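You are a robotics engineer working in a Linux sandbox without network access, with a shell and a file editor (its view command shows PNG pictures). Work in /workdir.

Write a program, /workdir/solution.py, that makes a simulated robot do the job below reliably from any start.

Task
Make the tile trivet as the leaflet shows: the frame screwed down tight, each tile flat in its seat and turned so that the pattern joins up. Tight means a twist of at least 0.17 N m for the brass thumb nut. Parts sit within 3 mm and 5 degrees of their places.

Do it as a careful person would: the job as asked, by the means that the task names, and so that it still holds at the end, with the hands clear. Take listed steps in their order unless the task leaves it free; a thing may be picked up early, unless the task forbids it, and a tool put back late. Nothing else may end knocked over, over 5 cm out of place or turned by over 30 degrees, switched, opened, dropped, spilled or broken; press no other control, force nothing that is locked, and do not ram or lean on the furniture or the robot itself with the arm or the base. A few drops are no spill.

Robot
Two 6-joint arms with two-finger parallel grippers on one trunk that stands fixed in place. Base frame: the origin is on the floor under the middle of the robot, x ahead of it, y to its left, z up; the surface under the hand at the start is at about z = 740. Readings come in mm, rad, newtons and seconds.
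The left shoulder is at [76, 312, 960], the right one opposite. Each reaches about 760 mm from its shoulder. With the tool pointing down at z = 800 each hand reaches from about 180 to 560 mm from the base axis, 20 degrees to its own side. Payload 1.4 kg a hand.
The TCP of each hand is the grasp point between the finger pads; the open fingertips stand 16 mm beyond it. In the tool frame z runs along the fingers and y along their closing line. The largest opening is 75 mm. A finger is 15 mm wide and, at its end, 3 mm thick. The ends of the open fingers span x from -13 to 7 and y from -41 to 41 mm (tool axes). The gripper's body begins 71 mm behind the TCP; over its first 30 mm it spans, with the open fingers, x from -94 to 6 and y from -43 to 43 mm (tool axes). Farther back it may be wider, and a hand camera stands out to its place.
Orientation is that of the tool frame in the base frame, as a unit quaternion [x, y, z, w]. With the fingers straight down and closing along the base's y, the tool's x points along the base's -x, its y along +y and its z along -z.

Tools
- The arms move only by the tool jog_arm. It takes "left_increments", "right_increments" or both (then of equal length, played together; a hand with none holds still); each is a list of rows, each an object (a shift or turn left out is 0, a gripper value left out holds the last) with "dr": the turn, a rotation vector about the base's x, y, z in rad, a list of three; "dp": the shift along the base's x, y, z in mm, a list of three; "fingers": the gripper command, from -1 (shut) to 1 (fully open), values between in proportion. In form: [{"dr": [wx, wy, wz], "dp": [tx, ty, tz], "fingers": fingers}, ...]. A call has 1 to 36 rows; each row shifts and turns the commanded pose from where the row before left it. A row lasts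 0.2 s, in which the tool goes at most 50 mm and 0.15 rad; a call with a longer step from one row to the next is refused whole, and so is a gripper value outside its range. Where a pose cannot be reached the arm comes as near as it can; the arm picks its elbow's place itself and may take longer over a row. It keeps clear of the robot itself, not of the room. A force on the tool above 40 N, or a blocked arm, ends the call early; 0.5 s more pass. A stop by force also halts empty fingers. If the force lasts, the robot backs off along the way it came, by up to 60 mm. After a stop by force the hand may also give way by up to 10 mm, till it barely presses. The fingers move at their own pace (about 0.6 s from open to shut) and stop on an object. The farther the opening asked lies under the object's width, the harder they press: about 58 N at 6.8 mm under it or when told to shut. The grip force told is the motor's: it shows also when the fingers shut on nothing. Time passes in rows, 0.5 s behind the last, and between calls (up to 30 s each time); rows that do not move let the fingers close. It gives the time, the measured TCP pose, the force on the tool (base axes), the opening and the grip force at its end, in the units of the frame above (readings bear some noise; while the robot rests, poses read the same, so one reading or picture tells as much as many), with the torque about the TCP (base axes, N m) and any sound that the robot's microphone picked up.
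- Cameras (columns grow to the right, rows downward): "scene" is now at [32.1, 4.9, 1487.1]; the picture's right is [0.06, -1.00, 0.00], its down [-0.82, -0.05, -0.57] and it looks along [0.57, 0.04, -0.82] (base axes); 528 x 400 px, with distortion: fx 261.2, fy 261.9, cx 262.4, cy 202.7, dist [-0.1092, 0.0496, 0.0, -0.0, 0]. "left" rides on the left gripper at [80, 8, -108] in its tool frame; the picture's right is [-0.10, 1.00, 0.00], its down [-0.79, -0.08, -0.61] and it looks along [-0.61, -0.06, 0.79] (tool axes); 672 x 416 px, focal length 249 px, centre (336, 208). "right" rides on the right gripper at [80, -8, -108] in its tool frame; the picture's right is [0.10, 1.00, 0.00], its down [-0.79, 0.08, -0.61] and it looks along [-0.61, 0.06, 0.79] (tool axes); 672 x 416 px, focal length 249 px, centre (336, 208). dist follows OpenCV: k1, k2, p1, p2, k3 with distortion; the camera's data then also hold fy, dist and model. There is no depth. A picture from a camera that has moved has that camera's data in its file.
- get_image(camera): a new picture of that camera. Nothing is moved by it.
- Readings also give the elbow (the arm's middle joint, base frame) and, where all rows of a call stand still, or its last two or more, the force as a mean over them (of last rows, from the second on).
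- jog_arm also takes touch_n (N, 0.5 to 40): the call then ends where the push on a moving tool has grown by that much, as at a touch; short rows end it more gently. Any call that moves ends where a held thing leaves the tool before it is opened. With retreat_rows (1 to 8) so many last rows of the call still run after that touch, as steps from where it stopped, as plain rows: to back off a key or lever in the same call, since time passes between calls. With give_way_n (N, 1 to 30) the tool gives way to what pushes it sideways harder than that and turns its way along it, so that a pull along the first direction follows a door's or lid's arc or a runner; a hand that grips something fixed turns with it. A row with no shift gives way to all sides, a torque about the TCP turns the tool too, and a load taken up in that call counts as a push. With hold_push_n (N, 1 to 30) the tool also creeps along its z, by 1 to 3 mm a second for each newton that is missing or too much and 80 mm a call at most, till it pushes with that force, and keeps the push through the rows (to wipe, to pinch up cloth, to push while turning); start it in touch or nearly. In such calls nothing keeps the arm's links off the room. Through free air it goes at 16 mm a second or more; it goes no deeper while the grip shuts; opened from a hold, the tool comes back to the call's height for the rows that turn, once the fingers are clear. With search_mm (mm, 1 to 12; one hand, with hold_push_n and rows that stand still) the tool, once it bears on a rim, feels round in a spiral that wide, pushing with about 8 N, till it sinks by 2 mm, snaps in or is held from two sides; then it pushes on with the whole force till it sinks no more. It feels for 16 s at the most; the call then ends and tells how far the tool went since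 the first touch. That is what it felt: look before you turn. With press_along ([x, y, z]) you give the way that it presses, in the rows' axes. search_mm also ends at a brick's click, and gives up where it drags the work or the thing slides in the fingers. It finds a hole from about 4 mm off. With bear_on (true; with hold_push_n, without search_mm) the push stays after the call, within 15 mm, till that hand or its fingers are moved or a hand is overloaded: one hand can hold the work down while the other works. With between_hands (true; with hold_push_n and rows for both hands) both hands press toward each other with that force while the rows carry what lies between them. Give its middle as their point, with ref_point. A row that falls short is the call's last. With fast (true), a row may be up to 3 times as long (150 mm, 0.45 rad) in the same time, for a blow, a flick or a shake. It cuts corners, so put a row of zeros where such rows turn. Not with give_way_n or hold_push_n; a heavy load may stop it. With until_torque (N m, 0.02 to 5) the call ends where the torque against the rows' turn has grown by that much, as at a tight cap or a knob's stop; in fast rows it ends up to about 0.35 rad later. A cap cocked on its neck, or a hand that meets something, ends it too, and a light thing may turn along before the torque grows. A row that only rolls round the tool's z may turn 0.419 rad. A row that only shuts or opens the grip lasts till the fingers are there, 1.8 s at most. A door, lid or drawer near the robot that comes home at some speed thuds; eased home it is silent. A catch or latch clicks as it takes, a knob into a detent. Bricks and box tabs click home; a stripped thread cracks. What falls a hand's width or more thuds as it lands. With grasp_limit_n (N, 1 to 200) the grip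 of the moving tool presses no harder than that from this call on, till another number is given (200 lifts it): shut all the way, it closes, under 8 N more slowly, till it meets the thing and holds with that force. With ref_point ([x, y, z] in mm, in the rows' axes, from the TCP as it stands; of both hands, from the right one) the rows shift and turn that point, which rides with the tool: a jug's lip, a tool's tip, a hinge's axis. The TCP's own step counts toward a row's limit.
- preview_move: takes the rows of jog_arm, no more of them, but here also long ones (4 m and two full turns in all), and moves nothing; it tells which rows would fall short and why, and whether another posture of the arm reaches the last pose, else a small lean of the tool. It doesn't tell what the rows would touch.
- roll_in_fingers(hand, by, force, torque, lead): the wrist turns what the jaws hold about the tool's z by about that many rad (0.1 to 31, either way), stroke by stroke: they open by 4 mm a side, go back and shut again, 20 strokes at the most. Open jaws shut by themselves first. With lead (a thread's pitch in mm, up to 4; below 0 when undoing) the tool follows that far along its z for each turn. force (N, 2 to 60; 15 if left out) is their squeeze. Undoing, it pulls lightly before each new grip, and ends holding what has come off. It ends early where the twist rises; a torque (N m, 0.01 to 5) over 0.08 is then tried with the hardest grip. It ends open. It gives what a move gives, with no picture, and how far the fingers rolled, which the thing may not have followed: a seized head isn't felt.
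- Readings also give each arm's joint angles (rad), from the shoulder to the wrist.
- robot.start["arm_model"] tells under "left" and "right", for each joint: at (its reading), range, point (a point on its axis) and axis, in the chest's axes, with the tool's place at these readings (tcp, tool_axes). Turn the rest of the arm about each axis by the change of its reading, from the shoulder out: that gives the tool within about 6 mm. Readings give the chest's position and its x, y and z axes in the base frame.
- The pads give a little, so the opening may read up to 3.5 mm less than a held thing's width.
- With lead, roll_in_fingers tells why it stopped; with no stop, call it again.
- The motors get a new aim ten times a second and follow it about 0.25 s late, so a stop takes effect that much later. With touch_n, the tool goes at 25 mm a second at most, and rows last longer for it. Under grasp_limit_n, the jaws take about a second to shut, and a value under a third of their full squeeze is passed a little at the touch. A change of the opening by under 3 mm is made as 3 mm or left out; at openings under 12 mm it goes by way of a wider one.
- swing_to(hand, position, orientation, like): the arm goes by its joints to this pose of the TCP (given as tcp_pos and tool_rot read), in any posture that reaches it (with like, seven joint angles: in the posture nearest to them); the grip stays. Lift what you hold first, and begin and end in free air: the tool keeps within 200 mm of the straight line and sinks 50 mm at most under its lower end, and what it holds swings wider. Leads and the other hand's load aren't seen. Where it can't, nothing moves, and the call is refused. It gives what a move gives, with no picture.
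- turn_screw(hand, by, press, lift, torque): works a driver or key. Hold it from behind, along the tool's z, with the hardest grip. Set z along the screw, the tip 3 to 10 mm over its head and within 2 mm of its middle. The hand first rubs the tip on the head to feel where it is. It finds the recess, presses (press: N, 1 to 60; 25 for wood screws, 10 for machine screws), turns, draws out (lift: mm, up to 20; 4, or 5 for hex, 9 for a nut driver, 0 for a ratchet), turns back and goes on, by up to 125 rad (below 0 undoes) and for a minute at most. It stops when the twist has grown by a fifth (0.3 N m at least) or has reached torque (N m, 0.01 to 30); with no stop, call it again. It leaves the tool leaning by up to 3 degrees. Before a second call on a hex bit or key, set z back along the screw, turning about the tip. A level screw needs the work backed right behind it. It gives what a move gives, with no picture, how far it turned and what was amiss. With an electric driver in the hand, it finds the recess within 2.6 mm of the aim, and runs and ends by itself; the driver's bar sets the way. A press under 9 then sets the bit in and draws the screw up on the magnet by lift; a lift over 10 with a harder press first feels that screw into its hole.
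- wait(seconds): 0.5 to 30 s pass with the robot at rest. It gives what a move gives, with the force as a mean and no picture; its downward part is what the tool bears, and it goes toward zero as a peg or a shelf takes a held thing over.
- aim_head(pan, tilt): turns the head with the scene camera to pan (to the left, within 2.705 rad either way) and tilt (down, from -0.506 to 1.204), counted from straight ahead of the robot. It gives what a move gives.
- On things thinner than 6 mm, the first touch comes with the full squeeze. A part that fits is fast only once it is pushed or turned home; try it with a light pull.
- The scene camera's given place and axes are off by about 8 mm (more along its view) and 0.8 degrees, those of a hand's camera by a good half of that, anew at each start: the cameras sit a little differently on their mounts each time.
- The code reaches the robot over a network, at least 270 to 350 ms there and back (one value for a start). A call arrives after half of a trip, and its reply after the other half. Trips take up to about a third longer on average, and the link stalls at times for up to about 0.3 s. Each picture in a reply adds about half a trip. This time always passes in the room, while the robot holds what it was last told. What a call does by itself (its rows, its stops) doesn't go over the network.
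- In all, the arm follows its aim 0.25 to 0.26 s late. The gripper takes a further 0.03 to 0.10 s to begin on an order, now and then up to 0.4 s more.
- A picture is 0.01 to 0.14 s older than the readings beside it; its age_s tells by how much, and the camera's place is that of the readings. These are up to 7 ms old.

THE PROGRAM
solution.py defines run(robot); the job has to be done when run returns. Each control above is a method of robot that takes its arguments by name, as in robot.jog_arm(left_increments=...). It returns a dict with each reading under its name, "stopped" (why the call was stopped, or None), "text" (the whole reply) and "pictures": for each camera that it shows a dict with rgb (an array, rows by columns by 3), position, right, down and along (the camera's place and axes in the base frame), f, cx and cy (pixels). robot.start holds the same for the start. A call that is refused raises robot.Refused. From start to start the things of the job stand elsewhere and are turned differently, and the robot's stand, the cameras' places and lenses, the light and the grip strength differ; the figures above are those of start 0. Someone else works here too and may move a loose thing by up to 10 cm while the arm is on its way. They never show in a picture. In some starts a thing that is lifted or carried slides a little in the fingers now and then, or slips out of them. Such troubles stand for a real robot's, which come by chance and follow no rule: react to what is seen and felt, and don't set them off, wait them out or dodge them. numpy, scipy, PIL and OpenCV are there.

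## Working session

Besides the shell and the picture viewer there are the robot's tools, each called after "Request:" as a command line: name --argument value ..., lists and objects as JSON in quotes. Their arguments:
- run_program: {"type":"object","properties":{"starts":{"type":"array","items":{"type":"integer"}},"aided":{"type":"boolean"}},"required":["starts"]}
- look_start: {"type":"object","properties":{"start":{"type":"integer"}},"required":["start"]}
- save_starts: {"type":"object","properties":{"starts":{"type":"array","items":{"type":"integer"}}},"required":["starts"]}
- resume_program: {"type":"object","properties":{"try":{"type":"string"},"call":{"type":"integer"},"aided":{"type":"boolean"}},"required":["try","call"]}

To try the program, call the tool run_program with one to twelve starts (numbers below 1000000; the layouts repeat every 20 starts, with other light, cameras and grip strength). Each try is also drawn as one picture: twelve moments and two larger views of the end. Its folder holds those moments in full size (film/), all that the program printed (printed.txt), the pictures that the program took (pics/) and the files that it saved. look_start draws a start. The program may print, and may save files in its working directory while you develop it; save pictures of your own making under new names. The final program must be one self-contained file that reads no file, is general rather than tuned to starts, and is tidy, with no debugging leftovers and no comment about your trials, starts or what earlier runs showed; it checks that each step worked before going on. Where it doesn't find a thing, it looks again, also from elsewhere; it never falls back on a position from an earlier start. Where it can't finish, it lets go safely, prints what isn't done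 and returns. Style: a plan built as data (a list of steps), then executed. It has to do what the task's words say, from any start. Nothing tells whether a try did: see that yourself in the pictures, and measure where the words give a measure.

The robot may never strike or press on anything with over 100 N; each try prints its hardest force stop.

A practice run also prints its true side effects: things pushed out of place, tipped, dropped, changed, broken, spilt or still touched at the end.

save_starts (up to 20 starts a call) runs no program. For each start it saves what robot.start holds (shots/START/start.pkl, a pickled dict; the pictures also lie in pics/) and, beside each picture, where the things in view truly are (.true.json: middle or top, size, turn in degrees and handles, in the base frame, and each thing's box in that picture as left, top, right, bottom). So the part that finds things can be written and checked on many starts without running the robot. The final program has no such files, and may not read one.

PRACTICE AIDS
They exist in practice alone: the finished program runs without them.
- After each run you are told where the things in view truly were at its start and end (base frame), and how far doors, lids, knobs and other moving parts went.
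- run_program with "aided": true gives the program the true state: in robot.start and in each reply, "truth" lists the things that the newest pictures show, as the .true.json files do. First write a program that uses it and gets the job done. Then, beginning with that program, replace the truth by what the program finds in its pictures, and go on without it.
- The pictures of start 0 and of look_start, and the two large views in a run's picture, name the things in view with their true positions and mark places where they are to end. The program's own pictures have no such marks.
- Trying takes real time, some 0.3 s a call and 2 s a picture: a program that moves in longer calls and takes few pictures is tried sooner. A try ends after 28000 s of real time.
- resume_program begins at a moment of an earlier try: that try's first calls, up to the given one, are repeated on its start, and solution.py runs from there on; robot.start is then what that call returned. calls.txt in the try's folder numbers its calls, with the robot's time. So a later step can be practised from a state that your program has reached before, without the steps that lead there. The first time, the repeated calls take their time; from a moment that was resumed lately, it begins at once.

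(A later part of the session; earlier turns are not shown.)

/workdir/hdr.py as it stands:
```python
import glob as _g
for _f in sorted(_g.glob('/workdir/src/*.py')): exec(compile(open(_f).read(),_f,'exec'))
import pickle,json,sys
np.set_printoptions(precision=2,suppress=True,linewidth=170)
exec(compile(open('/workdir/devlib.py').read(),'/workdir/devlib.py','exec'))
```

```bash
cd /workdir && sed -n 1,260p src/j_work.py
```

```text
# ---------------------------------------------------------------- picking up and putting down

HOVER = 45.0
FREE_TABLE = [(x, y) for x in (330, 290) for y in range(-420, 421, 60)]  # where parts may be set down


def tip_tolerance(mm, up):
    return tolerance(np.eye(4), (mm, mm, up), (2.5, 2.5, 2))


class Handler(Bench):
    """Carries parts about."""

    def __init__(self, robot):
        super().__init__(robot)
        self.shunned = collections.Counter()  # added cost of (hand, grip) pairs that have failed

    def in_the_way(self, part):
        """Everything but the table and this part."""
        return Obstacles([part_box(other) for other in self.parts if other is not part] + fixture_boxes(self.board)[1:])

    def stops(self, part, around=(330, 0)):
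        """The options for setting a part down on the free table, near a point and turned every way."""
        kind, others, obstacles = part.kind, self.in_the_way(part), self.obstacles(part)
        turns = [turn(z=angle) for angle in np.arange(0, kind.period - 1e-6, np.pi / 4)]
        if tilt_of(part.T) > 45 * DEG:
            turns += [turn(z=angle) @ turn(y=-tilt) for angle in np.arange(8) * np.pi / 4 for tilt in (SIDE_REST, 100 * DEG)]
        found, spots = [], 0
        for point in sorted(FREE_TABLE, key=lambda point: norm(np.subtract(point, around))):
            places = [self.resting(kind, shift(*point) @ T) for T in turns]
            points = [apply(T, surface_of(kind)) for T in places]
            places = [T for T, p in zip(places, points) if others.distances(p).min() > 28 and p[:, 0].min() > 230]
            found += [options(self.hands, kind, T, obstacles) for T in places]
            spots += bool(places)
            if spots == 4:
                break
        return found

    def ways_to_take(self, part, obstacles=None):
        T = part.T if part.astray else self.resting(part.kind, part.T)
        ways = options(self.hands, part.kind, T, obstacles or self.obstacles(part))
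        ways.cost += [[self.shunned[hand, grip] for grip in grips_for(part.kind)] for hand in self.hands]
        return ways

    def approach(self, part, choose):
        """Brings a hand over a part for the move that choose finds for it, choosing anew after a close look."""
        move = choose(part)
        for _ in range(4):
            if move.hand is None:
                raise Trouble(f"no hand can take the {part.kind.name}")
            hand, planned = move.hand, move.start @ move.grip.tool
            log("TAKE", part.kind.name, describe(move))  # DEV
            self.give_room(hand)
            hand.travel(shift(z=HOVER) @ planned, move.grip.opening)
            self.inspect(hand, part)
            move = choose(part)
            if move.hand is hand:
                change = gap(move.start @ move.grip.tool, planned)
                if norm(change[:3]) < 30 and norm(change[3:]) < 50 * DEG:
                    return move
        raise Trouble(f"the {part.kind.name} keeps being somewhere else")

    def take(self, part, move):
        """Lowers the open fingers round a part, looking as they go, grips it and sees how it is held."""
        hand, grip, above = move.hand, move.grip, part.kind.size[2] + 2
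        log("  with", describe(move), show(gap(part.T, np.eye(4))), truth_near(part.T))  # DEV
        part.T = pose(part.T[:3, 3], move.start[:3, :3])
        hand.reach(shift(z=above + 1) @ part.T @ grip.tool, grip.opening)
        for height, mm, up in ((above - 1, 2.5, 3), (0, 2, 0.7), (0, 2, 0.7), (0, 2, 0.8), (0, 2.5, 1)):
            before = part.T
            self.inspect(hand, part)
            if norm(gap(part.T, before)[:3]) > 12 or norm(gap(part.T, before)[3:]) > 30 * DEG:
                raise Trouble(f"the {part.kind.name} has been moved")
            goal, weight = shift(z=height) @ part.T @ grip.tool, tip_tolerance(mm, up)
            log("  tip off", show(gap(hand.tool @ pose(TIP), goal @ pose(TIP))))  # DEV
            if hand.miss(goal, pose(TIP), weight) < 1:
                if not height:
                    break
                goal = part.T @ grip.tool
            if norm(gap(goal, hand.tool)[:3]) > 7:
                hand.reach(goal, step=6)
            else:
                hand.settle(goal, weight, tries=2)
        hand.set_fingers(0, rows=4)
        log("  closed", hand.opening, hand.reply[hand.name + "_finger_force"])  # DEV
        if hand.opening < min(grip.width, part.kind.size[1]) - 7:
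            raise Trouble(f"the fingers missed the {part.kind.name}")
        hand.held, hand.hold = part, inv(hand.tool) @ part.T
        hand.hold[1, 3] = inv(grip.tool)[1, 3]
        hand.reach(shift(z=16) @ hand.tool, step=6)
        self.see_held(hand, hand.look(), anew=True)
        log("  hold off", show(gap(hand.hold, inv(grip.tool))), hand.opening)  # DEV

    def let_go(self, hand, room):
        """Opens by so much beyond the part and lifts the fingers off it."""
        part = hand.held
        hand.send([hand.q])
        part.T, part.astray, hand.held = hand.tool @ hand.hold, False, None
        hand.set_fingers(min(hand.opening + 2 + room, FULL_OPENING), rows=4)
        hand.reach(shift(z=25) @ hand.tool, step=7)

    def set_down(self, hand, place):
        hand.travel(shift(z=8) @ place @ inv(hand.hold))
        self.see_held(hand, hand.look())
        hand.reach(shift(z=-1) @ place @ inv(hand.hold), step=4)
        self.let_go(hand, 10)

    def put_aside(self, hand):
        """Lays what a hand holds on the free table, as level as the hand can."""
        others, up = self.in_the_way(hand.held), hand.hold[:3, 2]
        lean = np.clip(np.arctan2(-up[0], -up[2]), -20 * DEG, 44 * DEG)

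        def worth(tool):
            points = apply(tool @ hand.hold, surface_of(hand.held.kind))
            room = min(others.distances(points).min(), 3 * others.clearance(tool, hand.opening + 12), points[:, 0].min() - 200, 35)
            return room - 3 * reach_cost(hand, tool) - apart(tool, hand.tool) / 50

        tools = [hand_pose((*point, SAFE_Z), bearing(hand.name, point) + swing * DEG, lean)
                 for point in FREE_TABLE for swing in (0, -45, 45, -90, 90)]
        tool = max((shift(z=TABLE_Z - 1 - hand.lowest(T)) @ T for T in tools), key=worth)
        log("ASIDE", hand.held.kind.name, tool[:3, 3])  # DEV
        hand.travel(shift(z=12) @ tool)
        hand.reach(tool, step=4)
        self.let_go(hand, 10)

    def fetch(self, part):
        """Brings a part forward to the free table."""
        def choose(part):
            here = self.ways_to_take(part)
            return min((best_move(self.hands, part.kind, here, stop) for stop in stops), key=lambda move: move.cost, default=Move(np.inf))

        stops = self.stops(part, (330, 240 * np.sign(part.T[1, 3])))
        move = self.approach(part, choose)
        self.take(part, move)
        self.set_down(move.hand, move.end)

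    def fetch_from_behind(self):
        """Brings forward the parts that no hand could take once the trivet has grown in front of them."""
        self.survey()
        trivet = [part_box(Part(seat.kind, self.board @ seat.T, seat)) for seat in SEATS]
        later = Obstacles(fixture_boxes(self.board) + trivet)
        for part in self.loose():
            if part.kind not in RAILS and cheapest(part.kind, self.ways_to_take(part, later)) > 11:
                if cheapest(part.kind, self.ways_to_take(part)) < cheapest(part.kind, self.ways_to_take(part, later)) - 1:
                    self.fetch(part)

    def clear_way(self, parts):
        """Fetches another part that keeps the hands from all of these."""
        for part, other in sorted(itertools.product(parts, self.loose()), key=lambda pair: apart(pair[0].T, pair[1].T)):
            if other is not part and apart(part.T, other.T) < 200 and np.isfinite(cheapest(other.kind, self.ways_to_take(other))):
                if np.isfinite(cheapest(part.kind, self.ways_to_take(part, self.obstacles(part, other)))):
                    return self.fetch(other)
        raise Trouble(f"no hand can take a {parts[0].kind.name}")

    def free_hands(self):
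        """Whatever has happened: lays down what is held, lets go of what is gripped, and lifts the hands."""
        self.surveyed = False
        for hand in self.hands:
            hand.send([hand.q] * 3)
            if hand.held and hand.opening < 8:
                log("DROPPED", hand.held.kind.name, hand.tool[:3, 3])  # DEV
                hand.held.T, hand.held.astray, hand.held = hand.tool @ hand.hold, True, None
            if hand.lowest(hand.tool) < SAFE_Z - 5:
                if not hand.held:
                    hand.set_fingers(min(hand.opening + 10, FULL_OPENING))
                hand.reach(hand.raised(hand.tool), step=7)
            hand.take_command()
            if hand.held:
                self.put_aside(hand)


# ---------------------------------------------------------------- fitting parts


def seat_tolerance(kind, place, mm, up):
    along, across = np.broadcast_to(mm, 2)
    if kind in RAILS:
        return tolerance(place, (along, across, up), (4, 0.7, along * 0.5))
    return tolerance(place, (along, across, up), (1.8, 1.8, 30 if kind is NUT else 1.0))


def bearing_points(kind, at):
    """Where a part bears on its seat, given its pose in the seat's frame; they lie at height 0 when it sits."""
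    points = [(-STUD, 0, 0), (STUD, 0, 0)] if kind in RAILS else [(0, 0, 0)] if kind is NUT else np.c_[SIGNS, np.zeros(4)] * 25
    down = np.array([0, 0, kind.size[2] / 2])
    return apply(at, points - down) + down


def height_over(kind, at):
    return bearing_points(kind, at)[:, 2].max()


def sits(seat, at):
    """Whether a part is in its seat, given its pose in the seat's frame; a tile on a rib is tilted by 3 degrees."""
    if seat.kind is NUT:
        return norm(at[:2, 3]) < 3.5 and at[2, 3] < seat.stop + 3.5
    low = height_over(seat.kind, at) if seat.kind in RAILS else at[2, 3]
    return norm(at[:2, 3]) < 3 and abs(yaw_of(at)) < 3 * DEG and low < 1.7 and tilt_of(at) < 1.8 * DEG


class Fitter(Handler):
    """Brings parts into their seats, watching part and base in the same picture."""

    def sight(self, hand, place):
        """Where the place (in the base's frame) is now, and the held part's pose in the place's frame."""
        view = hand.look()
        self.see_held(hand, view)
        T = self.see_board(hand, view, [(inv(hand.mount) @ hand.hold, hand.held.kind.faces)]) @ place
        log("  at", show(gap(inv(T) @ hand.tool @ hand.hold, np.eye(4))), "hold", show(gap(hand.hold, np.eye(4))[:3]), hand.q[2].round(2))  # DEV
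        return T, inv(T) @ hand.tool @ hand.hold

    def line_up(self, hand, place, aim, mm, done=lambda at: False, tries=14):
        """Nudges the held part onto the arc along which the shoulder alone lowers it to the aim."""
        for count in range(tries + 1):
            T, at = self.sight(hand, place)
            fall = hand.fall(hand.hold)
            shear = np.eye(6) - np.outer(fall - np.eye(6)[2], np.eye(6)[2])
            goal = moved(T @ inv(place) @ aim, fall * 2.7) @ inv(hand.hold)
            weight = seat_tolerance(hand.held.kind, T, mm, 1.8) @ shear
            log("     miss", (weight @ gap(goal @ hand.hold, hand.tool @ hand.hold)).round(1))  # DEV
            if done(at) or hand.miss(goal, hand.hold, weight) < 1 + 0.06 * count or count == tries:
                return at
            room = self.obstacles(hand.held).clearance(self.board @ inv(hand.board) @ goal, hand.opening)
            if hand.margin(goal) < -0.03 or room < -3:
                raise Trouble(f"the {hand.held.kind.name} has turned in the fingers")
            if np.abs(hand.joints_for(goal) - hand.q).max() > 0.07:
                hand.reach(goal, step=6)
            else:
                hand.nudge(hand.best_step(goal, hand.hold, weight))

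    def pass_gate(self, hand, place, aim, mm):
        """Lowers the held part through a narrow place, swaying it where it bears on the rim."""
        kind = hand.held.kind
        level = height_over(kind, inv(place) @ aim)

        def through(at):
            return height_over(kind, at) < level - 2.2 and apart(place @ at, aim) < 5

        for _ in range(3):
            at = self.line_up(hand, place, aim, mm, through)
            if through(at):
                return
            hand.sink(height_over(kind, at) - level + (6 if kind is NUT else 4.5))
            for sway in (2, 4, 0):
                _, at = self.sight(hand, place)
                if through(at):
                    return
                if not sway or apart(place @ at, aim) > 3.5:
                    break
                log("  wiggle")  # DEV
                hand.wiggle(1.5, sway)
            log("  not in")  # DEV
            hand.sink(-7)
        raise Trouble(f"the {kind.name} does not go in")

    def bottom_out(self, hand, place, height):
        """Brings a part that is guided already down to a height over its seat, as far as it will go."""
        for sway in (0, 0, 2, 3):
            T, at = self.sight(hand, place)
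```

```bash
cd /workdir && sed -n 260,500p src/j_work.py
```

```text
            T, at = self.sight(hand, place)
            left = height_over(hand.held.kind, at) - height
            if left < 1.3:
                return
            if sway:
                hand.wiggle(1.5, sway)
            elif left > 4:
                hand.reach(T @ shift(z=height - 1) @ inv(hand.hold), step=4)
            else:
                hand.sink(left + 1.5)

    def lay(self, hand, place, drop):
        """Moves a tile out against the frame, which guides it, and lowers it between the ribs."""
        outward = np.sign(place[:2, 3].round())
        if outward.any():
            height = drop if outward.all() else max(drop, 5.5)
            hand.reach(hand.board @ shift(*(1.6 * outward), height) @ place @ inv(hand.hold), step=4)
        if not outward.all():
            room = np.abs(place[:2, :2].T) @ np.where(outward, 2.0, 0.5)
            at = self.line_up(hand, place, shift(*(0.3 * outward), max(drop, RIB_HEIGHT)) @ place, room, tries=6)
            hand.sink(height_over(hand.held.kind, at) - drop + 1)

    def insert(self, hand, seat, place, grip):
        part, kind = hand.held, seat.kind
        entry = seat.gates[0].over(place) if seat.gates else shift(z=RIB_HEIGHT) @ place
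        tip, _ = min(tipped(kind), key=lambda way: way[1] + reach_cost(hand, self.board @ entry @ way[0] @ inv(hand.hold)))
        drop = 0 if kind is NUT else min(7.0, drop_height(self.obstacles(part), self.board @ place @ inv(hand.hold), grip))
        log("INSERT", seat.name, "drop", drop, "slant", tilt_of(tip) / DEG)  # DEV
        hand.travel(self.board @ shift(z=9) @ entry @ tip @ inv(hand.hold))
        for gate in seat.gates:
            if gate.height > drop + 1.5:
                self.pass_gate(hand, place, gate.over(place) @ tip, gate.room)
        if kind in TILES:
            self.lay(hand, place, drop)
        elif tilt_of(tip) < 7 * DEG:
            self.bottom_out(hand, place, max(drop, seat.stop))
        self.let_go(hand, 5)
        self.confirm(hand, part, seat, place)

    def see_seated(self, hand, view, part, place, height):
        """The pose of a part in the frame of a place on the base, where it is expected at a height."""
        kind, expected = part.kind, shift(z=height) @ place
        board = self.see_board(hand, view, [(inv(view.camera) @ self.board_for(hand) @ expected, kind.faces)], part)
        if kind is NUT:
            trials = [(expected, (0.5, 0.5, 2.5), (0.3, 0.3, 0.01))]
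        else:
            slants = [shift(z=4) @ turn(x=x * DEG, y=y * DEG / (4 if kind in RAILS else 1)) for x, y in ((10, 0), (-10, 0), (0, 10), (0, -10))]
            trials = [(expected, (0.8, 0.8, 2), (3, 3, 1))] + [(expected @ slant, (3, 3, 3), (5, 5, 3)) for slant in slants]
        found = best_fit(self.see_part(hand, view, part, board @ T, mm, degrees, shadowed=True) for T, mm, degrees in trials)
        trace(hand, view, "seated", found)  # DEV
        at = inv(board @ place) @ view.camera @ found.T
        log("  seated", show(gap(at, np.eye(4))), "height", round(height_over(kind, at), 1), round(found.agree, 2), truth_near(board @ place))  # DEV
        return at, found.agree

    def pressing_pose(self, part, point):
        """The hand and the pose, as upright as may be, that put the shut fingertips on a point of a part."""
        obstacles = self.obstacles(part)

        def cost(way):
            hand, tool = way
            crowding = max(0.0, 3 - obstacles.clearance(shift(z=2) @ tool, 8))
            return reach_cost(hand, tool) + 2.5 * tilt_of(tool @ FINGERS_DOWN) + crowding + apart(tool, hand.tool) / 400

        return min(((hand, hand_pose(point, bearing(hand.name, point) + swing * DEG, lean * DEG))
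                    for hand in self.hands for swing in (0, -25, 25) for lean in (8, 16, 24, 33, 40, 46)), key=cost)

    def rub(self, part, spot):
        """Bears on a spot of a part that hangs in its seat and circles, so that it slips in; gives the hand."""
        hand, tool = self.pressing_pose(part, apply(part.T, spot))
        log("RUB", hand.name, "lean", round(tilt_of(tool @ FINGERS_DOWN) / DEG))  # DEV
        self.give_room(hand)
        hand.travel(shift(z=14) @ tool, 0)
        view = hand.look()
        tool = self.see_board(hand, view, [(inv(view.camera) @ part.T, part.kind.faces)], part) @ inv(self.board) @ tool
        angles = np.linspace(0, 4 * np.pi, 21)
        rounds = [(r * np.cos(a), r * np.sin(a), -6) for a, r in zip(angles, np.minimum(6, 5 * np.minimum(angles, angles[::-1])))]
        hand.follow([hand.joints_for(shift(*point) @ tool) for point in [(0, 0, 8), (0, 0, 3), (0, 0, -2)] + rounds])
        log("  rubbed", show(gap(hand.tool, tool)), hand.reply[hand.name + "_contact_force"])  # DEV
        hand.reach(shift(z=28) @ tool, step=7)
        return hand

    def confirm(self, hand, part, seat, place):
        """Checks that a part sits in its seat, and rubs it in where it hangs."""
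        part.seat, part.astray = None, True
        for rubs_left in (3, 2, 1, 0):
            at, agree = self.see_seated(hand, hand.look(), part, place, seat.stop)
            if agree < 0.4:
                raise Lost(f"the {seat.name} is not in its seat")
            if sits(seat, at):
                part.T = self.board @ place @ shift(*np.clip(at[:2, 3], -0.5, 0.5), seat.stop) @ turn(z=yaw_of(at))
                part.seat, part.astray = seat, False
                return
            part.T = self.board @ place @ at
            if part.kind is NUT or not rubs_left:
                raise Trouble(f"the {seat.name} does not sit in its seat")
            higher_end = -62 * np.sign(at[2, 0]) * (-1) ** rubs_left if part.kind in RAILS else 0
            hand = self.rub(part, (higher_end, 0, part.kind.size[2] / 2))

    def revisit(self, part, seat):
        """Goes to look at a part that seems to be in its seat."""
        place = min(twins(seat.kind, seat.T), key=lambda T: norm(gap(self.board @ T, part.T)[3:]))
        hand, tool = self.pressing_pose(part, apply(self.board @ place, (0, 0, seat.kind.size[2] / 2)))
        self.give_room(hand)
        hand.travel(shift(z=28) @ tool, FULL_OPENING)
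        self.confirm(hand, part, seat, place)

    def part_in(self, seat):
        return next((part for part in self.parts if part.seat is seat), None)

    def carry(self, seat):
        """Takes the handiest loose part a step on toward a seat: into it, or to the table for another grip."""
        kind, goal = seat.kind, self.board @ seat.T
        if not self.loose(kind):
            raise Lost(f"no {kind.name} is to be seen")
        for part in self.loose(kind):
            turned = 0 if kind is NUT else abs(wrap(yaw_of(part.T) - yaw_of(goal), kind.period))
            if part.astray and part.failures < 2 and apart(part.T, goal) < 12 and turned < 15 * DEG:
                part.failures += 1
                return self.revisit(part, seat)
        there = options(self.hands, kind, goal, self.obstacles(*(part for part in self.loose(kind) if part.astray)), seated=True)
        known_stops = functools.cache(lambda part, toppled: self.stops(part))

        def choose(part):
            return first_move(self.hands, kind, self.ways_to_take(part), there, lambda: known_stops(part, tilt_of(part.T) > 45 * DEG))

        costs = {part: choose(part).cost + 2 * part.failures - 50 * part.astray for part in self.loose(kind)}
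        part = min(costs, key=costs.get)
        if not np.isfinite(costs[part]):
            return self.clear_way(self.loose(kind))
        part.failures += 1
        move = self.approach(part, choose)
        self.shunned[move.hand, move.grip] += 1
        self.take(part, move)
        if move.final:
            self.insert(move.hand, seat, inv(self.board) @ move.end, move.grip)
        else:
            self.set_down(move.hand, move.end)
        self.shunned[move.hand, move.grip] -= 1
        part.failures = 0

    def install(self, seat):
        for _ in range(6):
            if self.part_in(seat):
                return
            self.survey()
            self.carry(seat)
        if not self.part_in(seat):
            raise Trouble(f"no way was found to bring a {seat.kind.name} to its seat")

    def review(self):
        """Looks at all the tiles once more, and goes to any that does not seem to lie flat."""
        for seat in TILE_SEATS:
            self.install(seat)
        hand = min(self.hands, key=lambda hand: norm(self.board[:3, 3] - base_of(hand.name)))
        view, doubtful = self.overlook(hand, 0, 12, 60, 70), []
        for seat in TILE_SEATS:
            at, agree = self.see_seated(hand, view, self.part_in(seat), seat.T, 0)
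            if agree < 0.5 or not sits(seat, at):
                doubtful.append(seat)
        for seat in doubtful:
            self.revisit(self.part_in(seat), seat)


# ---------------------------------------------------------------- screwing

NUT_OPENING = 42.0
THREAD_PITCH = 1.0
FEELING_TURN = 18 * DEG
TIGHT = 0.2  # N m beyond the friction of the arm and the thread


class Assembler(Fitter):
    """Also screws the nuts down."""

    def nut_height(self, hand, part):
        """How far a nut stands above the frame: reckoned from its turns, and corrected by a look."""
        place = self.board @ part.seat.T
        height = part.T[2, 3] - place[2, 3]
        at, agree = self.see_seated(hand, hand.look(), part, part.seat.T, height)
        if agree < 0.25:
            part.seat, part.astray = None, True
            raise Lost("a thumb nut is not on its stud")
        part.T = shift(z=height + 0.6 * agree * (at[2, 3] - height)) @ place
        return part.T[2, 3] - place[2, 3]

    def stroke(self, hand, axis, angle, idle):
        """Grips a nut and turns it, first a short way to feel its twist; gives that, and the angle made."""
        hand.set_fingers(0, rows=1)
        start = hand.tool
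        felt = hand.twist(axis, start, 0, -FEELING_TURN)
        twist = felt - min(np.median(idle or [0.1]), 0.15)
        idle.append(felt)
        log("  felt", round(felt, 2), round(twist, 2), hand.reply[hand.name + "_contact_force"], hand.opening)  # DEV
        if twist < TIGHT:
            with contextlib.suppress(Stopped):
                end = hand.twist(axis, start, -FEELING_TURN, angle, until_torque=float(np.clip(TIGHT + 0.03 - twist, 0.12, 0.22)))
                log("     end", round(end, 2))  # DEV
        hand.send([hand.q])
        return twist, angle / 2 + wrap(yaw_of(hand.tool @ inv(start)) - angle / 2)

    def tighten(self, seat):
        """Screws a nut down stroke by stroke, till it stands on the frame and its twist is felt twice."""
        self.install(seat)
        part = self.part_in(seat)
        hand, tool = screwing_grip(self.hands, self.board @ seat.T)
        back, fore = stroke_ends(hand, self.board @ seat.T, tool)
        middle, idle, tight = inv(self.board @ seat.T) @ tool, [], 0
        log("TIGHTEN", seat.name, hand.name, round(back / DEG), round(fore / DEG), "lean", round(tilt_of(tool @ FINGERS_DOWN) / DEG))  # DEV

        def grip_at(angle):
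            return self.board_for(hand) @ inv(self.board) @ pose(part.T[:3, 3], (self.board @ seat.T)[:3, :3]) @ turn(z=angle) @ middle

        self.give_room(hand)
        hand.travel(shift(z=16) @ grip_at(back), NUT_OPENING)
        self.nut_height(hand, part)
        hand.reach(grip_at(back), step=6)
        for _ in range(int(12 * 2 * np.pi / (back - fore)) + 6):
            height = self.nut_height(hand, part)
            hand.settle(grip_at(back), tip_tolerance(2.5, 1.8), tries=3)
            if hand.miss(grip_at(back), pose(TIP), tip_tolerance(3.5, 2.8)) > 1.2:
                log("  unsettled", show(gap(hand.tool @ pose(TIP), grip_at(back) @ pose(TIP))))  # DEV
                continue
            twist, turned = self.stroke(hand, hand.board @ seat.T, fore - back, idle)
            log("  turned", round(turned / DEG), "height", round(height, 1))  # DEV
            tight = tight + 1 if twist >= TIGHT and height < 1.5 else 0
            part.T = shift(z=THREAD_PITCH * turned / (2 * np.pi)) @ part.T
            hand.set_fingers(NUT_OPENING, rows=2)
            if tight == 2:
                break
            hand.follow([hand.joints_for(grip_at(angle)) for angle in eased(back + turned, back, 0.125)])
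            hand.command += 0.6 * (hand.q - hand.command)
        hand.reach(shift(z=22) @ hand.tool, step=7)
        hand.take_command()
        if tight < 2:
            raise Trouble(f"the {seat.name} does not come tight")
```

```bash
cd /workdir; cat off.py; cat mock.py | head -150; cat build.py; cat devlib.py
```

```text
# offline access to a run's pictures
exec(open('/workdir/hdr.py').read())
import glob
class Run:
    def __init__(s,name):
        s.d=d=glob.glob(f'/workdir/runs/{name}')[0]; s.R=R=pickle.load(open(d+'/rec.pkl','rb'))
        files=sorted((f for f in glob.glob(d+'/pics/*.png') if not f.split('/')[-1].startswith('000')),key=lambda f:int(f.split('/')[-1].split('_')[0]))
        s.calls=[c for c in R['calls'] if isinstance(c[2],dict)]
        ns=[i+1 for i,c in enumerate(s.calls) if c[0]=='get_image']; s.F=dict(zip(ns,files[len(files)-len(ns):])); s.traces=R['traces']
    def view(s,n,t=None):
        c=s.calls[n-1]; p=dict(c[2]['pictures'][c[1]['camera']]); p['rgb']=cv2.imread(s.F[n])[...,::-1]
        v=make_view(p)
        t=t or next((t for t in s.traces if t['n']==n),None)
        if t:
            v.camera=t['camera']; v.clear[BODY_ROW:]=False; fingers=np.zeros(v.clear.shape,np.uint8)
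            for points in finger_points(t['opening']):
                cv2.fillConvexPoly(fingers,np.int32(np.rint(cv2.convexHull(np.float32(v.project(apply(inv(t['mount']),points)))))),1)
            v.clear&=cv2.dilate(fingers,np.ones((3,3)))==0
        return v
    def at(s,n): return {t['what']:t for t in s.traces if t['n']==n}
"""kinematic mock of the robot for logic tests:  python3 mock.py START [drop_probability]"""
exec(open('hdr.py').read())
import os
Arm.lead=lambda self,q,d: 0*d
RUNNING_FRICTION[:]=0; PULSE_GAIN[:]=0.85
NAMES={'light frame rail':LIGHT_RAIL,'dark frame rail':DARK_RAIL,'middle tile':MIDDLE_TILE,'edge tile':EDGE_TILE,'corner tile':CORNER_TILE,'brass thumb nut':NUT}
class Mock:
    class Refused(Exception): pass
    def __init__(s,n,drop=0):
        s.rng=np.random.default_rng(n); s.drop=drop
        st=pickle.load(open(f'shots/{n}/start.pkl','rb')); s.start=st; s.t=0
        tr=json.load(open(f'shots/{n}/pics/000_scene.true.json')); tr=tr['things'] if isinstance(tr,dict) else tr
        s.board=shift(533,[t for t in tr if t['name'].startswith('light')][0]['centre'][1]+168,757)
        s.B=Bench.__new__(Bench); s.B.board=s.board; s.B.parts=[]
        for t in tr:
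            if t['name'] not in NAMES: continue
            k=NAMES[t['name']]; T=pose(t['centre'])@turn(z=t['yaw']*DEG)
            if t['tilt']>45: T=T@turn(y=-t['tilt']*DEG)
            s.B.parts.append(Part(k,s.B.resting(k,T)))
        while sum(p.kind is NUT for p in s.B.parts)<4:
            p=Part(NUT,s.B.resting(NUT,shift(s.rng.uniform(350,600),s.rng.uniform(-560,-470))))
            if all(apart(p.T,o.T)>60 for o in s.B.parts): s.B.parts.append(p)
        class R: start=st
        s.q={h:Arm(R,h).q for h in SIDE}; s.cmd={h:forward(h,s.q[h]) for h in SIDE}
        s.mount={h:inv(s.cmd[h])@make_view(st['pictures'][h]).camera for h in SIDE}
        s.open={h:75. for h in SIDE}; s.held={h:None for h in SIDE}; s.torque={h:0 for h in SIDE}; s.turned={}
        s.scene=make_view(st['pictures']['scene'])
    def reply(s,stopped=None):
        r=dict(stopped=stopped,time_s=s.t)
        for h,sg in SIDE.items():
            q=s.q[h]; T=forward(h,q)
            r.update({h+'_joint angles':[-sg*q[0],q[1],0,q[2],q[3],sg*q[4]+np.pi/2,-sg*q[5]],h+'_tcp_pos':T[:3,3],h+'_tool_rot':Rotation.from_matrix(T[:3,:3]).as_quat(),
              h+'_opening':s.open[h],h+'_wrist_torque':[0,0,s.torque[h]],h+'_contact_force':[0,0,0],h+'_finger_force':0})
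        return r
    def release(s,h):
        p,_=s.held[h]; s.held[h]=None
        if p.seat: return
        for seat in SEATS:
            G=s.board@seat.T
            if seat.kind is p.kind and apart(G,p.T)<4 and p.T[2,3]<G[2,3]+22:
                p.T=shift(z=seat.stop)@min(twins(p.kind,G),key=lambda T:norm(gap(T,p.T)[3:])); p.seat=seat; s.turned[p]=0
                if p.kind is not NUT and s.rng.random()<s.drop*3: p.T=p.T@shift(z=1.6)@turn(y=(3.2 if p.kind in TILES else 1.2)*DEG); log('MOCK hang')
                return
        T=p.T
        if p.kind is NUT and tilt_of(T)>35*DEG: T=pose(T[:3,3])@turn(z=np.arctan2(-T[1,2],-T[0,2]))@turn(y=-(SIDE_REST if tilt_of(T)<140*DEG else np.pi))
        else: T=pose(T[:3,3])@turn(z=yaw_of(T))
        p.T=s.B.resting(p.kind,T)
    def move(s,h):
        old=forward(h,s.q[h]); s.q[h]=np.clip(inverse(h,s.cmd[h]),JOINT_LOW,JOINT_HIGH); T=forward(h,s.q[h])
        if s.held[h]:
            p,hold=s.held[h]
            if p.seat:
                d=-yaw_of(T@inv(old)); s.turned[p]=min(s.turned[p]+d,5.5*2*np.pi+0.6); s.torque[h]=0.07+0.63*max(0,s.turned[p]-5.5*2*np.pi)
                p.T=shift(z=max(0,5.5-s.turned[p]/2/np.pi))@s.board@p.seat.T
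            else:
                p.T=T@hold
                if p.T[2,3]>805 and s.rng.random()<s.drop/12:
                    log('MOCK drop'); 
                    if p.kind is NUT: p.T=p.T@turn(z=s.rng.uniform(0,6))@turn(y=s.rng.choice([0,1.5,3.1]))
                    s.release(h); s.open[h]=0
        if not s.held[h]:
            pts,rad=hand_points(s.open[h]); 
            c=Obstacles(fixture_boxes(s.board)+[(p.T,np.array(p.kind.size)/2) for p in s.B.parts if p.kind is not NUT]).clearance(T,s.open[h])
            if s.open[h]<1 and c<0:
                for p in s.B.fitted():
                    if p.kind is not NUT: p.T=min(twins(p.kind,s.board@p.seat.T),key=lambda X:norm(gap(X,p.T)[3:]))
            elif c<-2.5: log('MOCK collision',round(c,1))
    def jog_arm(s,left_increments=None,right_increments=None,until_torque=None):
        h='left' if left_increments else 'right'; t0=s.torque[h]; s.t+=.9
        for row in left_increments or right_increments:
            assert norm(row['dp'])<=50 and norm(row['dr'])<=.15
            s.t+=.2; s.cmd[h]=moved(s.cmd[h],np.r_[row['dp'],row['dr']]); s.move(h)
            if 'fingers' in row:
                want=(row['fingers']+1)*37.5; T=forward(h,s.q[h])
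                if s.held[h] and want>s.open[h]: s.release(h); s.torque[h]=0
                if not s.held[h] and want<s.open[h]:
                    for p in s.B.parts:
                        L=inv(T)@p.T; local=apply(inv(p.T)@T,[0,0,13])
                        if want<1 and s.open[h]>20 and (np.abs(local)<np.array(p.kind.size)/2+[1,1,4]).all() and not(p.seat and p.kind is not NUT):
                            L[1,3]=0; s.held[h]=(p,L); want=np.ptp(apply(L,surface_of(p.kind))[:,1])-1; break
                if not(s.held[h] and want<s.open[h] and want<1): s.open[h]=want
            if until_torque and s.torque[h]-t0>until_torque: return s.reply('stopped at torque')
        return s.reply()
    def swing_to(s,hand,position,orientation):
        s.cmd[hand]=pose(position,Rotation.from_quat(orientation).as_matrix()); s.move(hand); s.t+=2; return s.reply()
    def aim_head(s,**k): return s.reply()
    def get_image(s,camera):
        s.t+=.7
        if camera=='scene': C=s.scene.camera; K=s.scene.K; shape=(400,528); extra=[]
        else: T=forward(camera,s.q[camera]); C=T@s.mount[camera]; K=np.array([[249,0,336],[0,249,208],[0,0,1.]]); shape=(416,672); extra=[(inv(C)@T,finger_faces(s.open[camera]))]
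        v=View(None,K,C,np.ones(shape,bool))
        img=render(v,[(inv(C)@s.board,BOARD.faces+MAT_FACES)]+[(inv(C)@p.T,p.kind.faces) for p in s.B.parts]+extra,2,WOOD)[0]
        img=(cv2.GaussianBlur(img,(0,0),.6)+s.rng.normal(0,2,img.shape)).clip(0,255).astype(np.uint8)
        s.last=img
        return dict(s.reply(),pictures={camera:dict(rgb=img,f=K[0,0],fy=K[1,1],cx=K[0,2],cy=K[1,2],position=C[:3,3],right=C[:3,0],down=C[:3,1],along=C[:3,2])})
if __name__=='__main__':
    n=int(sys.argv[1]); m=Mock(n,float(sys.argv[2]) if len(sys.argv)>2 else 0); os.makedirs(f'mock/{n}',exist_ok=True); os.chdir(f'mock/{n}')
    checkpoint=lambda job,tag='': (log('CHECKPOINT',tag,round(time.process_time())),open('log.txt','w').write('\n'.join(Rec.me.lines)))
    run(m); print(n,'seated',len(m.B.fitted()),'tight',sum(t>5.5*2*np.pi+.27 for t in m.turned.values()))
import sys,glob
# build.py final | dev [experiment.py]
src=''.join(('\n' if i else '')+open(f).read() for i,f in enumerate(sorted(glob.glob('src/*.py'))))
if sys.argv[1]=='final': src=''.join(l for l in src.splitlines(True) if not l.rstrip().endswith('# DEV'))
else: src+=''.join(open(f).read() for f in sys.argv[2:])+open('devlib.py').read()
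import os
if os.environ.get('RESUME'):
    import base64,pickle
    d,n=os.environ['RESUME'].split(':'); d=glob.glob('runs/'+d)[0]
    first=pickle.load(open(d+'/rec.pkl','rb'))['start']
    src+='import base64\nSTATE=%r\nFIRST=pickle.loads(base64.b64decode(%r))\n'%(base64.b64encode(open(f'{d}/state{n}.pkl','rb').read()),base64.b64encode(pickle.dumps(first)))
compile(src,'solution.py','exec'); open('solution.py','w').write(src); print(len(src.splitlines()),'lines')

import pickle, time, traceback
np.set_printoptions(precision=1,suppress=True,linewidth=200)
class Rec:
    """dev only: records calls"""
    me=None
    def __init__(s,r): s.r=r; s.start=r.start; s.Refused=r.Refused; s.calls=[]; s.t=0; s.n=0; s.truth=r.start.get('truth'); s.lines=[]; s.traces=[]; s.moves=[]; Rec.me=s
    def __getattr__(s,name):
        def f(**k):
            try: o=getattr(s.r,name)(**k)
            except s.Refused as e: s.calls.append((name,k,str(e))); log('REFUSED',name,str(e)[:200]); raise
            s.n+=1; s.t=o.get('time_s',s.t)
            if o.get('pictures') and 'truth' in o: s.truth=o['truth']
            if o.get('stopped'): log('STOPPED',o['stopped'])
            c=dict(o)
            if o.get('pictures'): c['pictures']={n:{a:b for a,b in p.items() if a!='rgb'} for n,p in o['pictures'].items()}
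            s.calls.append((name,k,c))
            return o
        return f
    def save(s):
        open('log.txt','w').write('\n'.join(s.lines)+'\n')
        st=dict(s.start); st['pictures']={n:{a:b for a,b in p.items() if a!='rgb'} for n,p in st['pictures'].items()}
        pickle.dump(dict(start=st,calls=s.calls,traces=s.traces,moves=s.moves),open('rec.pkl','wb'))
def log(*a):
    r=Rec.me
    if r: r.lines.append(f'{r.n:4d} {r.t:5.0f} '+' '.join(str(x) for x in a))
def show(d):
    d=np.array(d,float); d[3:]/=DEG
    return '['+' '.join(f'{x:.1f}' for x in d[:3])+(' | '+' '.join(f'{x:.1f}' for x in d[3:]) if len(d)>3 else '')+']'
def trace(hand,view,what,f):
    r=Rec.me
    if r: r.traces.append(dict(n=r.n,hand=hand.name,what=what,T=f.T,cov=f.cov,agree=f.agree,px=None if f.points is None else view.project(apply(f.T,f.points)).astype(np.float16),hits=f.hits,q=hand.q,camera=view.camera,mount=hand.mount,opening=hand.opening))
    if f.agree<.6: log('  weak',what,round(f.agree,2),f.count)
def describe(m):
    if m.hand is None: return 'NONE'
    t=m.grip.tool; side=np.arcsin(t[2,1])/DEG; lean=np.arctan2(-t[2,0],-t[2,2])/DEG
    return f"{m.hand.name} lean{lean:.0f} side{side:.0f} az{yaw_of(m.start@t@FINGERS_DOWN)/DEG:.0f} tip{apply(t,TIP)}"+(' rough' if m.grip.rough else '')+(' final' if m.final else f' to {m.end[:2,3]}')+f" cost{m.cost:.1f}"
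_send=Arm.send
def _logged(self,c,*a,**k):
    q0=self.q.copy(); e=self.boost.copy(); _send(self,c,*a,**k)
    if Rec.me: Rec.me.moves.append((Rec.me.n,self.name,q0,np.array(c),self.q.copy(),e))
Arm.send=_logged
_run=run
def run(robot):
    r=Rec(robot); t0=time.process_time()
    try: (globals().get('experiment') or _run)(r)
    except Exception: log(traceback.format_exc()); print(traceback.format_exc()[-700:])
    finally: log('cpu',round(time.process_time()-t0)); r.save(); print('calls',r.n,'time',r.t,'cpu',round(time.process_time()-t0))
KINDS={k.name:k for k in (LIGHT_RAIL,DARK_RAIL,NUT)+TILES}
def checkpoint(job,tag=''):
    r=Rec.me; log('CHECKPOINT',r.n,tag)
    st=dict(board=job.board,scene_camera=job.scene_camera,parts=[(p.kind.name,p.T,p.seat.name if p.seat else None,p.failures,p.astray) for p in job.parts],
      hands=[dict({k:v for k,v in vars(h).items() if k not in('robot','reply','held','sightings')},held=job.parts.index(h.held) if h.held else None) for h in job.hands])
    pickle.dump(st,open(f'state{r.n}.pkl','wb'))
def restore(job):
    import base64
    st=pickle.loads(base64.b64decode(STATE)); seats={s.name:s for s in SEATS}
    job.board,job.scene_camera=st['board'],st['scene_camera']
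    job.parts=[Part(KINDS[k],T,seats.get(s),*f) for k,T,s,*f in st['parts']]; job.surveyed=True
    for h,d in zip(job.hands,st['hands']):
        vars(h).update(d); h.held=None if d['held'] is None else job.parts[d['held']]
def resumed(cls,robot):
    full=dict(FIRST); full.update({k:v for k,v in robot.start.items() if k!='pictures'}); robot.start=full
    for p in full['pictures'].values(): p['rgb']=np.zeros((4,4,3))
    job=cls(robot); restore(job); return job
def truth_near(T):
    r=Rec.me
    if not r or not r.truth or not any('base' not in t['name'] and 'board' not in t['name'] for t in r.truth): return ''
    t=min((t for t in r.truth if 'base' not in t['name'] and 'board' not in t['name']),key=lambda t:norm(np.array(t['centre'])-T[:3,3]+[8,8,0]))
    return f"true {t['name'][:6]} {t['centre']} yaw{t['yaw']} tilt{t['tilt']}"
```

```bash
cd /workdir && export OMP_NUM_THREADS=1 OPENBLAS_NUM_THREADS=1 && cat > t8.py <<'E'
import json
for n in range(20):
    tr=json.load(open(f'shots/{n}/pics/000_scene.true.json')); tr=tr['things'] if isinstance(tr,dict) else tr
    yb=[t for t in tr if t['name'].startswith('light')][0]['centre'][1]+168
    far=[(t['name'][:6],[round(c) for c in t['centre']],round(t['yaw']),round(t['tilt'])) for t in tr if ('tile' in t['name'] or 'nut' in t['name']) and t['centre'][0]>620]
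    print(n,round(yb),far)
E
python3 t8.py; grep -n -v "miss\|  at \|tip off\|found\|cal " runs/025_start1/log.txt | sed -n 1,45p | cut -c1-220
```

```text
0 25 [('edge t', [631, 179, 754], -75, 0), ('corner', [691, 287, 754], 180, 0)]
1 -75 [('edge t', [688, -36, 754], -99, 0), ('corner', [651, 220, 754], -139, 0), ('brass ', [670, -429, 756], -122, 0)]
2 25 [('corner', [690, 299, 754], 110, 0), ('corner', [624, 423, 754], -42, 0)]
3 -75 [('edge t', [673, 197, 754], 84, 0), ('corner', [683, 118, 754], -123, 0), ('corner', [701, 271, 754], -24, 0), ('brass ', [701, -434, 756], -43, 0)]
4 -75 [('corner', [642, 104, 754], -107, 0), ('brass ', [668, -410, 756], -30, 0)]
5 -75 [('edge t', [692, 19, 754], -163, 0), ('corner', [711, 262, 754], 76, 0), ('brass ', [685, -419, 756], -59, 0)]
6 25 [('edge t', [688, 72, 754], -23, 0), ('corner', [637, 208, 754], -37, 0), ('brass ', [673, -312, 756], -9, 0)]
7 -75 [('edge t', [695, 178, 754], -35, 0), ('corner', [702, 36, 754], -71, 0), ('corner', [708, 278, 754], -121, 0)]
8 25 [('edge t', [688, 301, 754], 63, 0), ('corner', [687, 216, 754], 156, 0), ('corner', [658, 387, 754], -11, 0)]
9 -75 [('edge t', [698, 14, 754], 152, 0), ('corner', [686, 137, 754], -79, 0), ('corner', [670, 356, 754], -99, 0), ('brass ', [668, -371, 756], -77, 0)]
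10 -25 [('edge t', [666, 253, 754], 128, 0), ('corner', [664, 174, 754], 79, 0), ('corner', [656, 377, 754], -142, 0)]
11 -25 [('edge t', [677, 252, 754], 145, 0)]
12 75 [('edge t', [689, 235, 754], 6, 0), ('corner', [690, 337, 754], 128, 0), ('corner', [702, 462, 754], 126, 0), ('brass ', [679, -238, 756], 117, 0)]
13 75 [('edge t', [650, 223, 754], -67, 0), ('corner', [694, 353, 754], 71, 0), ('corner', [631, 501, 754], 142, 0), ('brass ', [662, -317, 756], 134, 0)]
14 -75 [('edge t', [624, 216, 754], -68, 0), ('corner', [670, 99, 754], -153, 0), ('corner', [640, 335, 754], -94, 0), ('brass ', [672, -350, 756], -60, 0)]
15 75 [('edge t', [702, 267, 754], -85, 0), ('corner', [681, 383, 754], 74, 0), ('corner', [667, 499, 754], -117, 0), ('brass ', [687, -208, 756], -151, 0)]
16 75 [('edge t', [648, 279, 754], -15, 0), ('corner', [698, 103, 754], -119, 0), ('corner', [623, 500, 754], 51, 0)]
17 75 [('edge t', [699, 341, 754], 131, 0), ('corner', [680, 19, 754], 98, 0), ('corner', [621, 460, 754], -122, 0)]
18 25 [('edge t', [695, 299, 754], -137, 0), ('corner', [681, 157, 754], -101, 0), ('corner', [694, 433, 754], -66, 0), ('brass ', [708, -326, 756], -62, 0)]
19 25 [('edge t', [701, 267, 754], -73, 0), ('corner', [687, 131, 754], -171, 0), ('corner', [644, 433, 754], 121, 0)]
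1:   4     5 CHECKPOINT 4 raise the hands
2:   7    12 board 0.7547659873962402 [530. -84. 757.] 0.8844827586206897 [527.5 -84.7 756.4]
3:   7    12 CHECKPOINT 7 find the base
11:  22    39 calibration [-15.6   6.   -0.5  -4.3  10.2   9.6   8.7  -1.2  -1.8  -1.5   2.6] [0.1 0.1 0.1 | 0.0 -0.0 0.0]
12:  22    39 CHECKPOINT 22 calibrate the left hand
20:  38    75 calibration [-24.7   5.9   8.3 -32.4   4.4  50.8   0.  -19.  -21.8  -3.2   0.6] [0.1 0.2 0.0 | 0.0 -0.0 0.1]
21:  38    75 CHECKPOINT 38 calibrate the right hand
22:  40    81   board moved [0.0 0.0 0.0 | -0.0 0.0 -0.0] 0.88
40:  40    81 TAKE edge tile right lean49 side0 az15 tip[-16.5  -9.5  -2. ] rough to [ 330. -180.] cost11.4
41:  42   107   with right lean49 side0 az20 tip[-16.5  -9.5  -2. ] rough to [ 330. -180.] cost12.3 [686.0 -49.7 754.9 | 0.2 -0.6 -10.0] true edge t [688.0, -36.0, 754.0] yaw-99.0 tilt0
46:  51   118   closed 0.0 31.1
48:  59   135   board moved [0.0 0.0 0.0 | -0.0 -0.0 -0.0] 0.89
66:  59   135 CHECKPOINT 59 fetch what lies behind the base
67:  59   135 TAKE light rail right lean34 side0 az0 tip[-28.5   0.   -2.9] final cost8.8
68:  61   155   with right lean34 side0 az-1 tip[-28.5   0.   -2.9] final cost8.8 [523.8 -254.9 757.9 | -0.1 0.2 -1.0] true light  [533.0, -243.0, 760.0] yaw0.0 tilt0
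72:  69   166   closed 23.0 50.9
73:  71   168   held anew 1.0 None [-0.0 -0.0 0.2 | -0.0 -0.0 -0.1]
74:  71   168   hold off [1.1 -0.0 0.1 | -0.4 -0.0 -0.2] 23.0
75:  71   168 INSERT far rail drop 0.0 slant 18.000000000000007
83:  79   180   wiggle
85:  86   192   seated [0.3 -0.4 -1.1 | 0.4 -0.3 0.2] height -0.6 0.82 true light  [624.0, -76.0, 763.0] yaw90.0 tilt0
86:  86   192 CHECKPOINT 86 put on the far rail
87:  86   192 TAKE light rail right lean10 side0 az0 tip[-31.7   0.   -2.9] final cost3.4
88:  88   198   with right lean10 side0 az-1 tip[-31.7   0.   -2.9] final cost3.4 [520.9 -368.1 758.5 | -0.1 0.2 -0.9] true light  [533.0, -355.0, 760.0] yaw0.0 tilt0
94: 100   212   closed 23.4 51.0
95: 102   214   held anew 0.98 None [-0.0 -0.2 0.1 | 0.1 -0.0 -0.0]
96: 102   214   hold off [-0.4 -0.2 -0.8 | -0.1 -0.1 -0.1] 23.4
97: 102   214 INSERT near rail drop 0.0 slant 0.0
111: 126   252   seated [-0.7 0.2 -0.3 | 0.4 -0.1 -0.4] height -0.1 1.0 true light  [442.0, -76.0, 763.0] yaw90.0 tilt0
112: 126   252 CHECKPOINT 126 put on the near rail
113: 126   252 TAKE dark rail right lean22 side0 az0 tip[-45.1   0.   -2.9] final cost4.0
114: 128   258   with right lean22 side0 az-1 tip[-45.1   0.   -2.9] final cost4.0 [523.4 -311.8 757.4 | -0.0 0.1 -1.1] true dark f [533.0, -299.0, 760.0] yaw0.0 tilt0
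120: 141   274   closed 23.4 51.0
121: 143   276   held anew 0.98 None [-0.1 -0.3 0.3 | 0.2 0.0 0.2]
122: 143   276   hold off [0.7 -0.3 -1.2 | 0.0 0.3 0.3] 23.4
123: 143   276 INSERT left rail drop 0.0 slant 0.0
134: 154   290   wiggle
136: 157   297   wiggle
138: 160   303   not in
146: 168   312   wiggle
148: 171   318   wiggle
150: 174   324   not in
183: 211   362   seated [-0.5 -1.0 0.4 | 0.2 0.4 -0.1] height 1.0 0.94 true dark f [533.0, 15.0, 763.0] yaw0.0 tilt0
184: 211   362 CHECKPOINT 211 put on the left rail
185: 211   362 TAKE dark rail right lean10 side0 az0 tip[-31.7   0.   -2.9] final cost3.3
```

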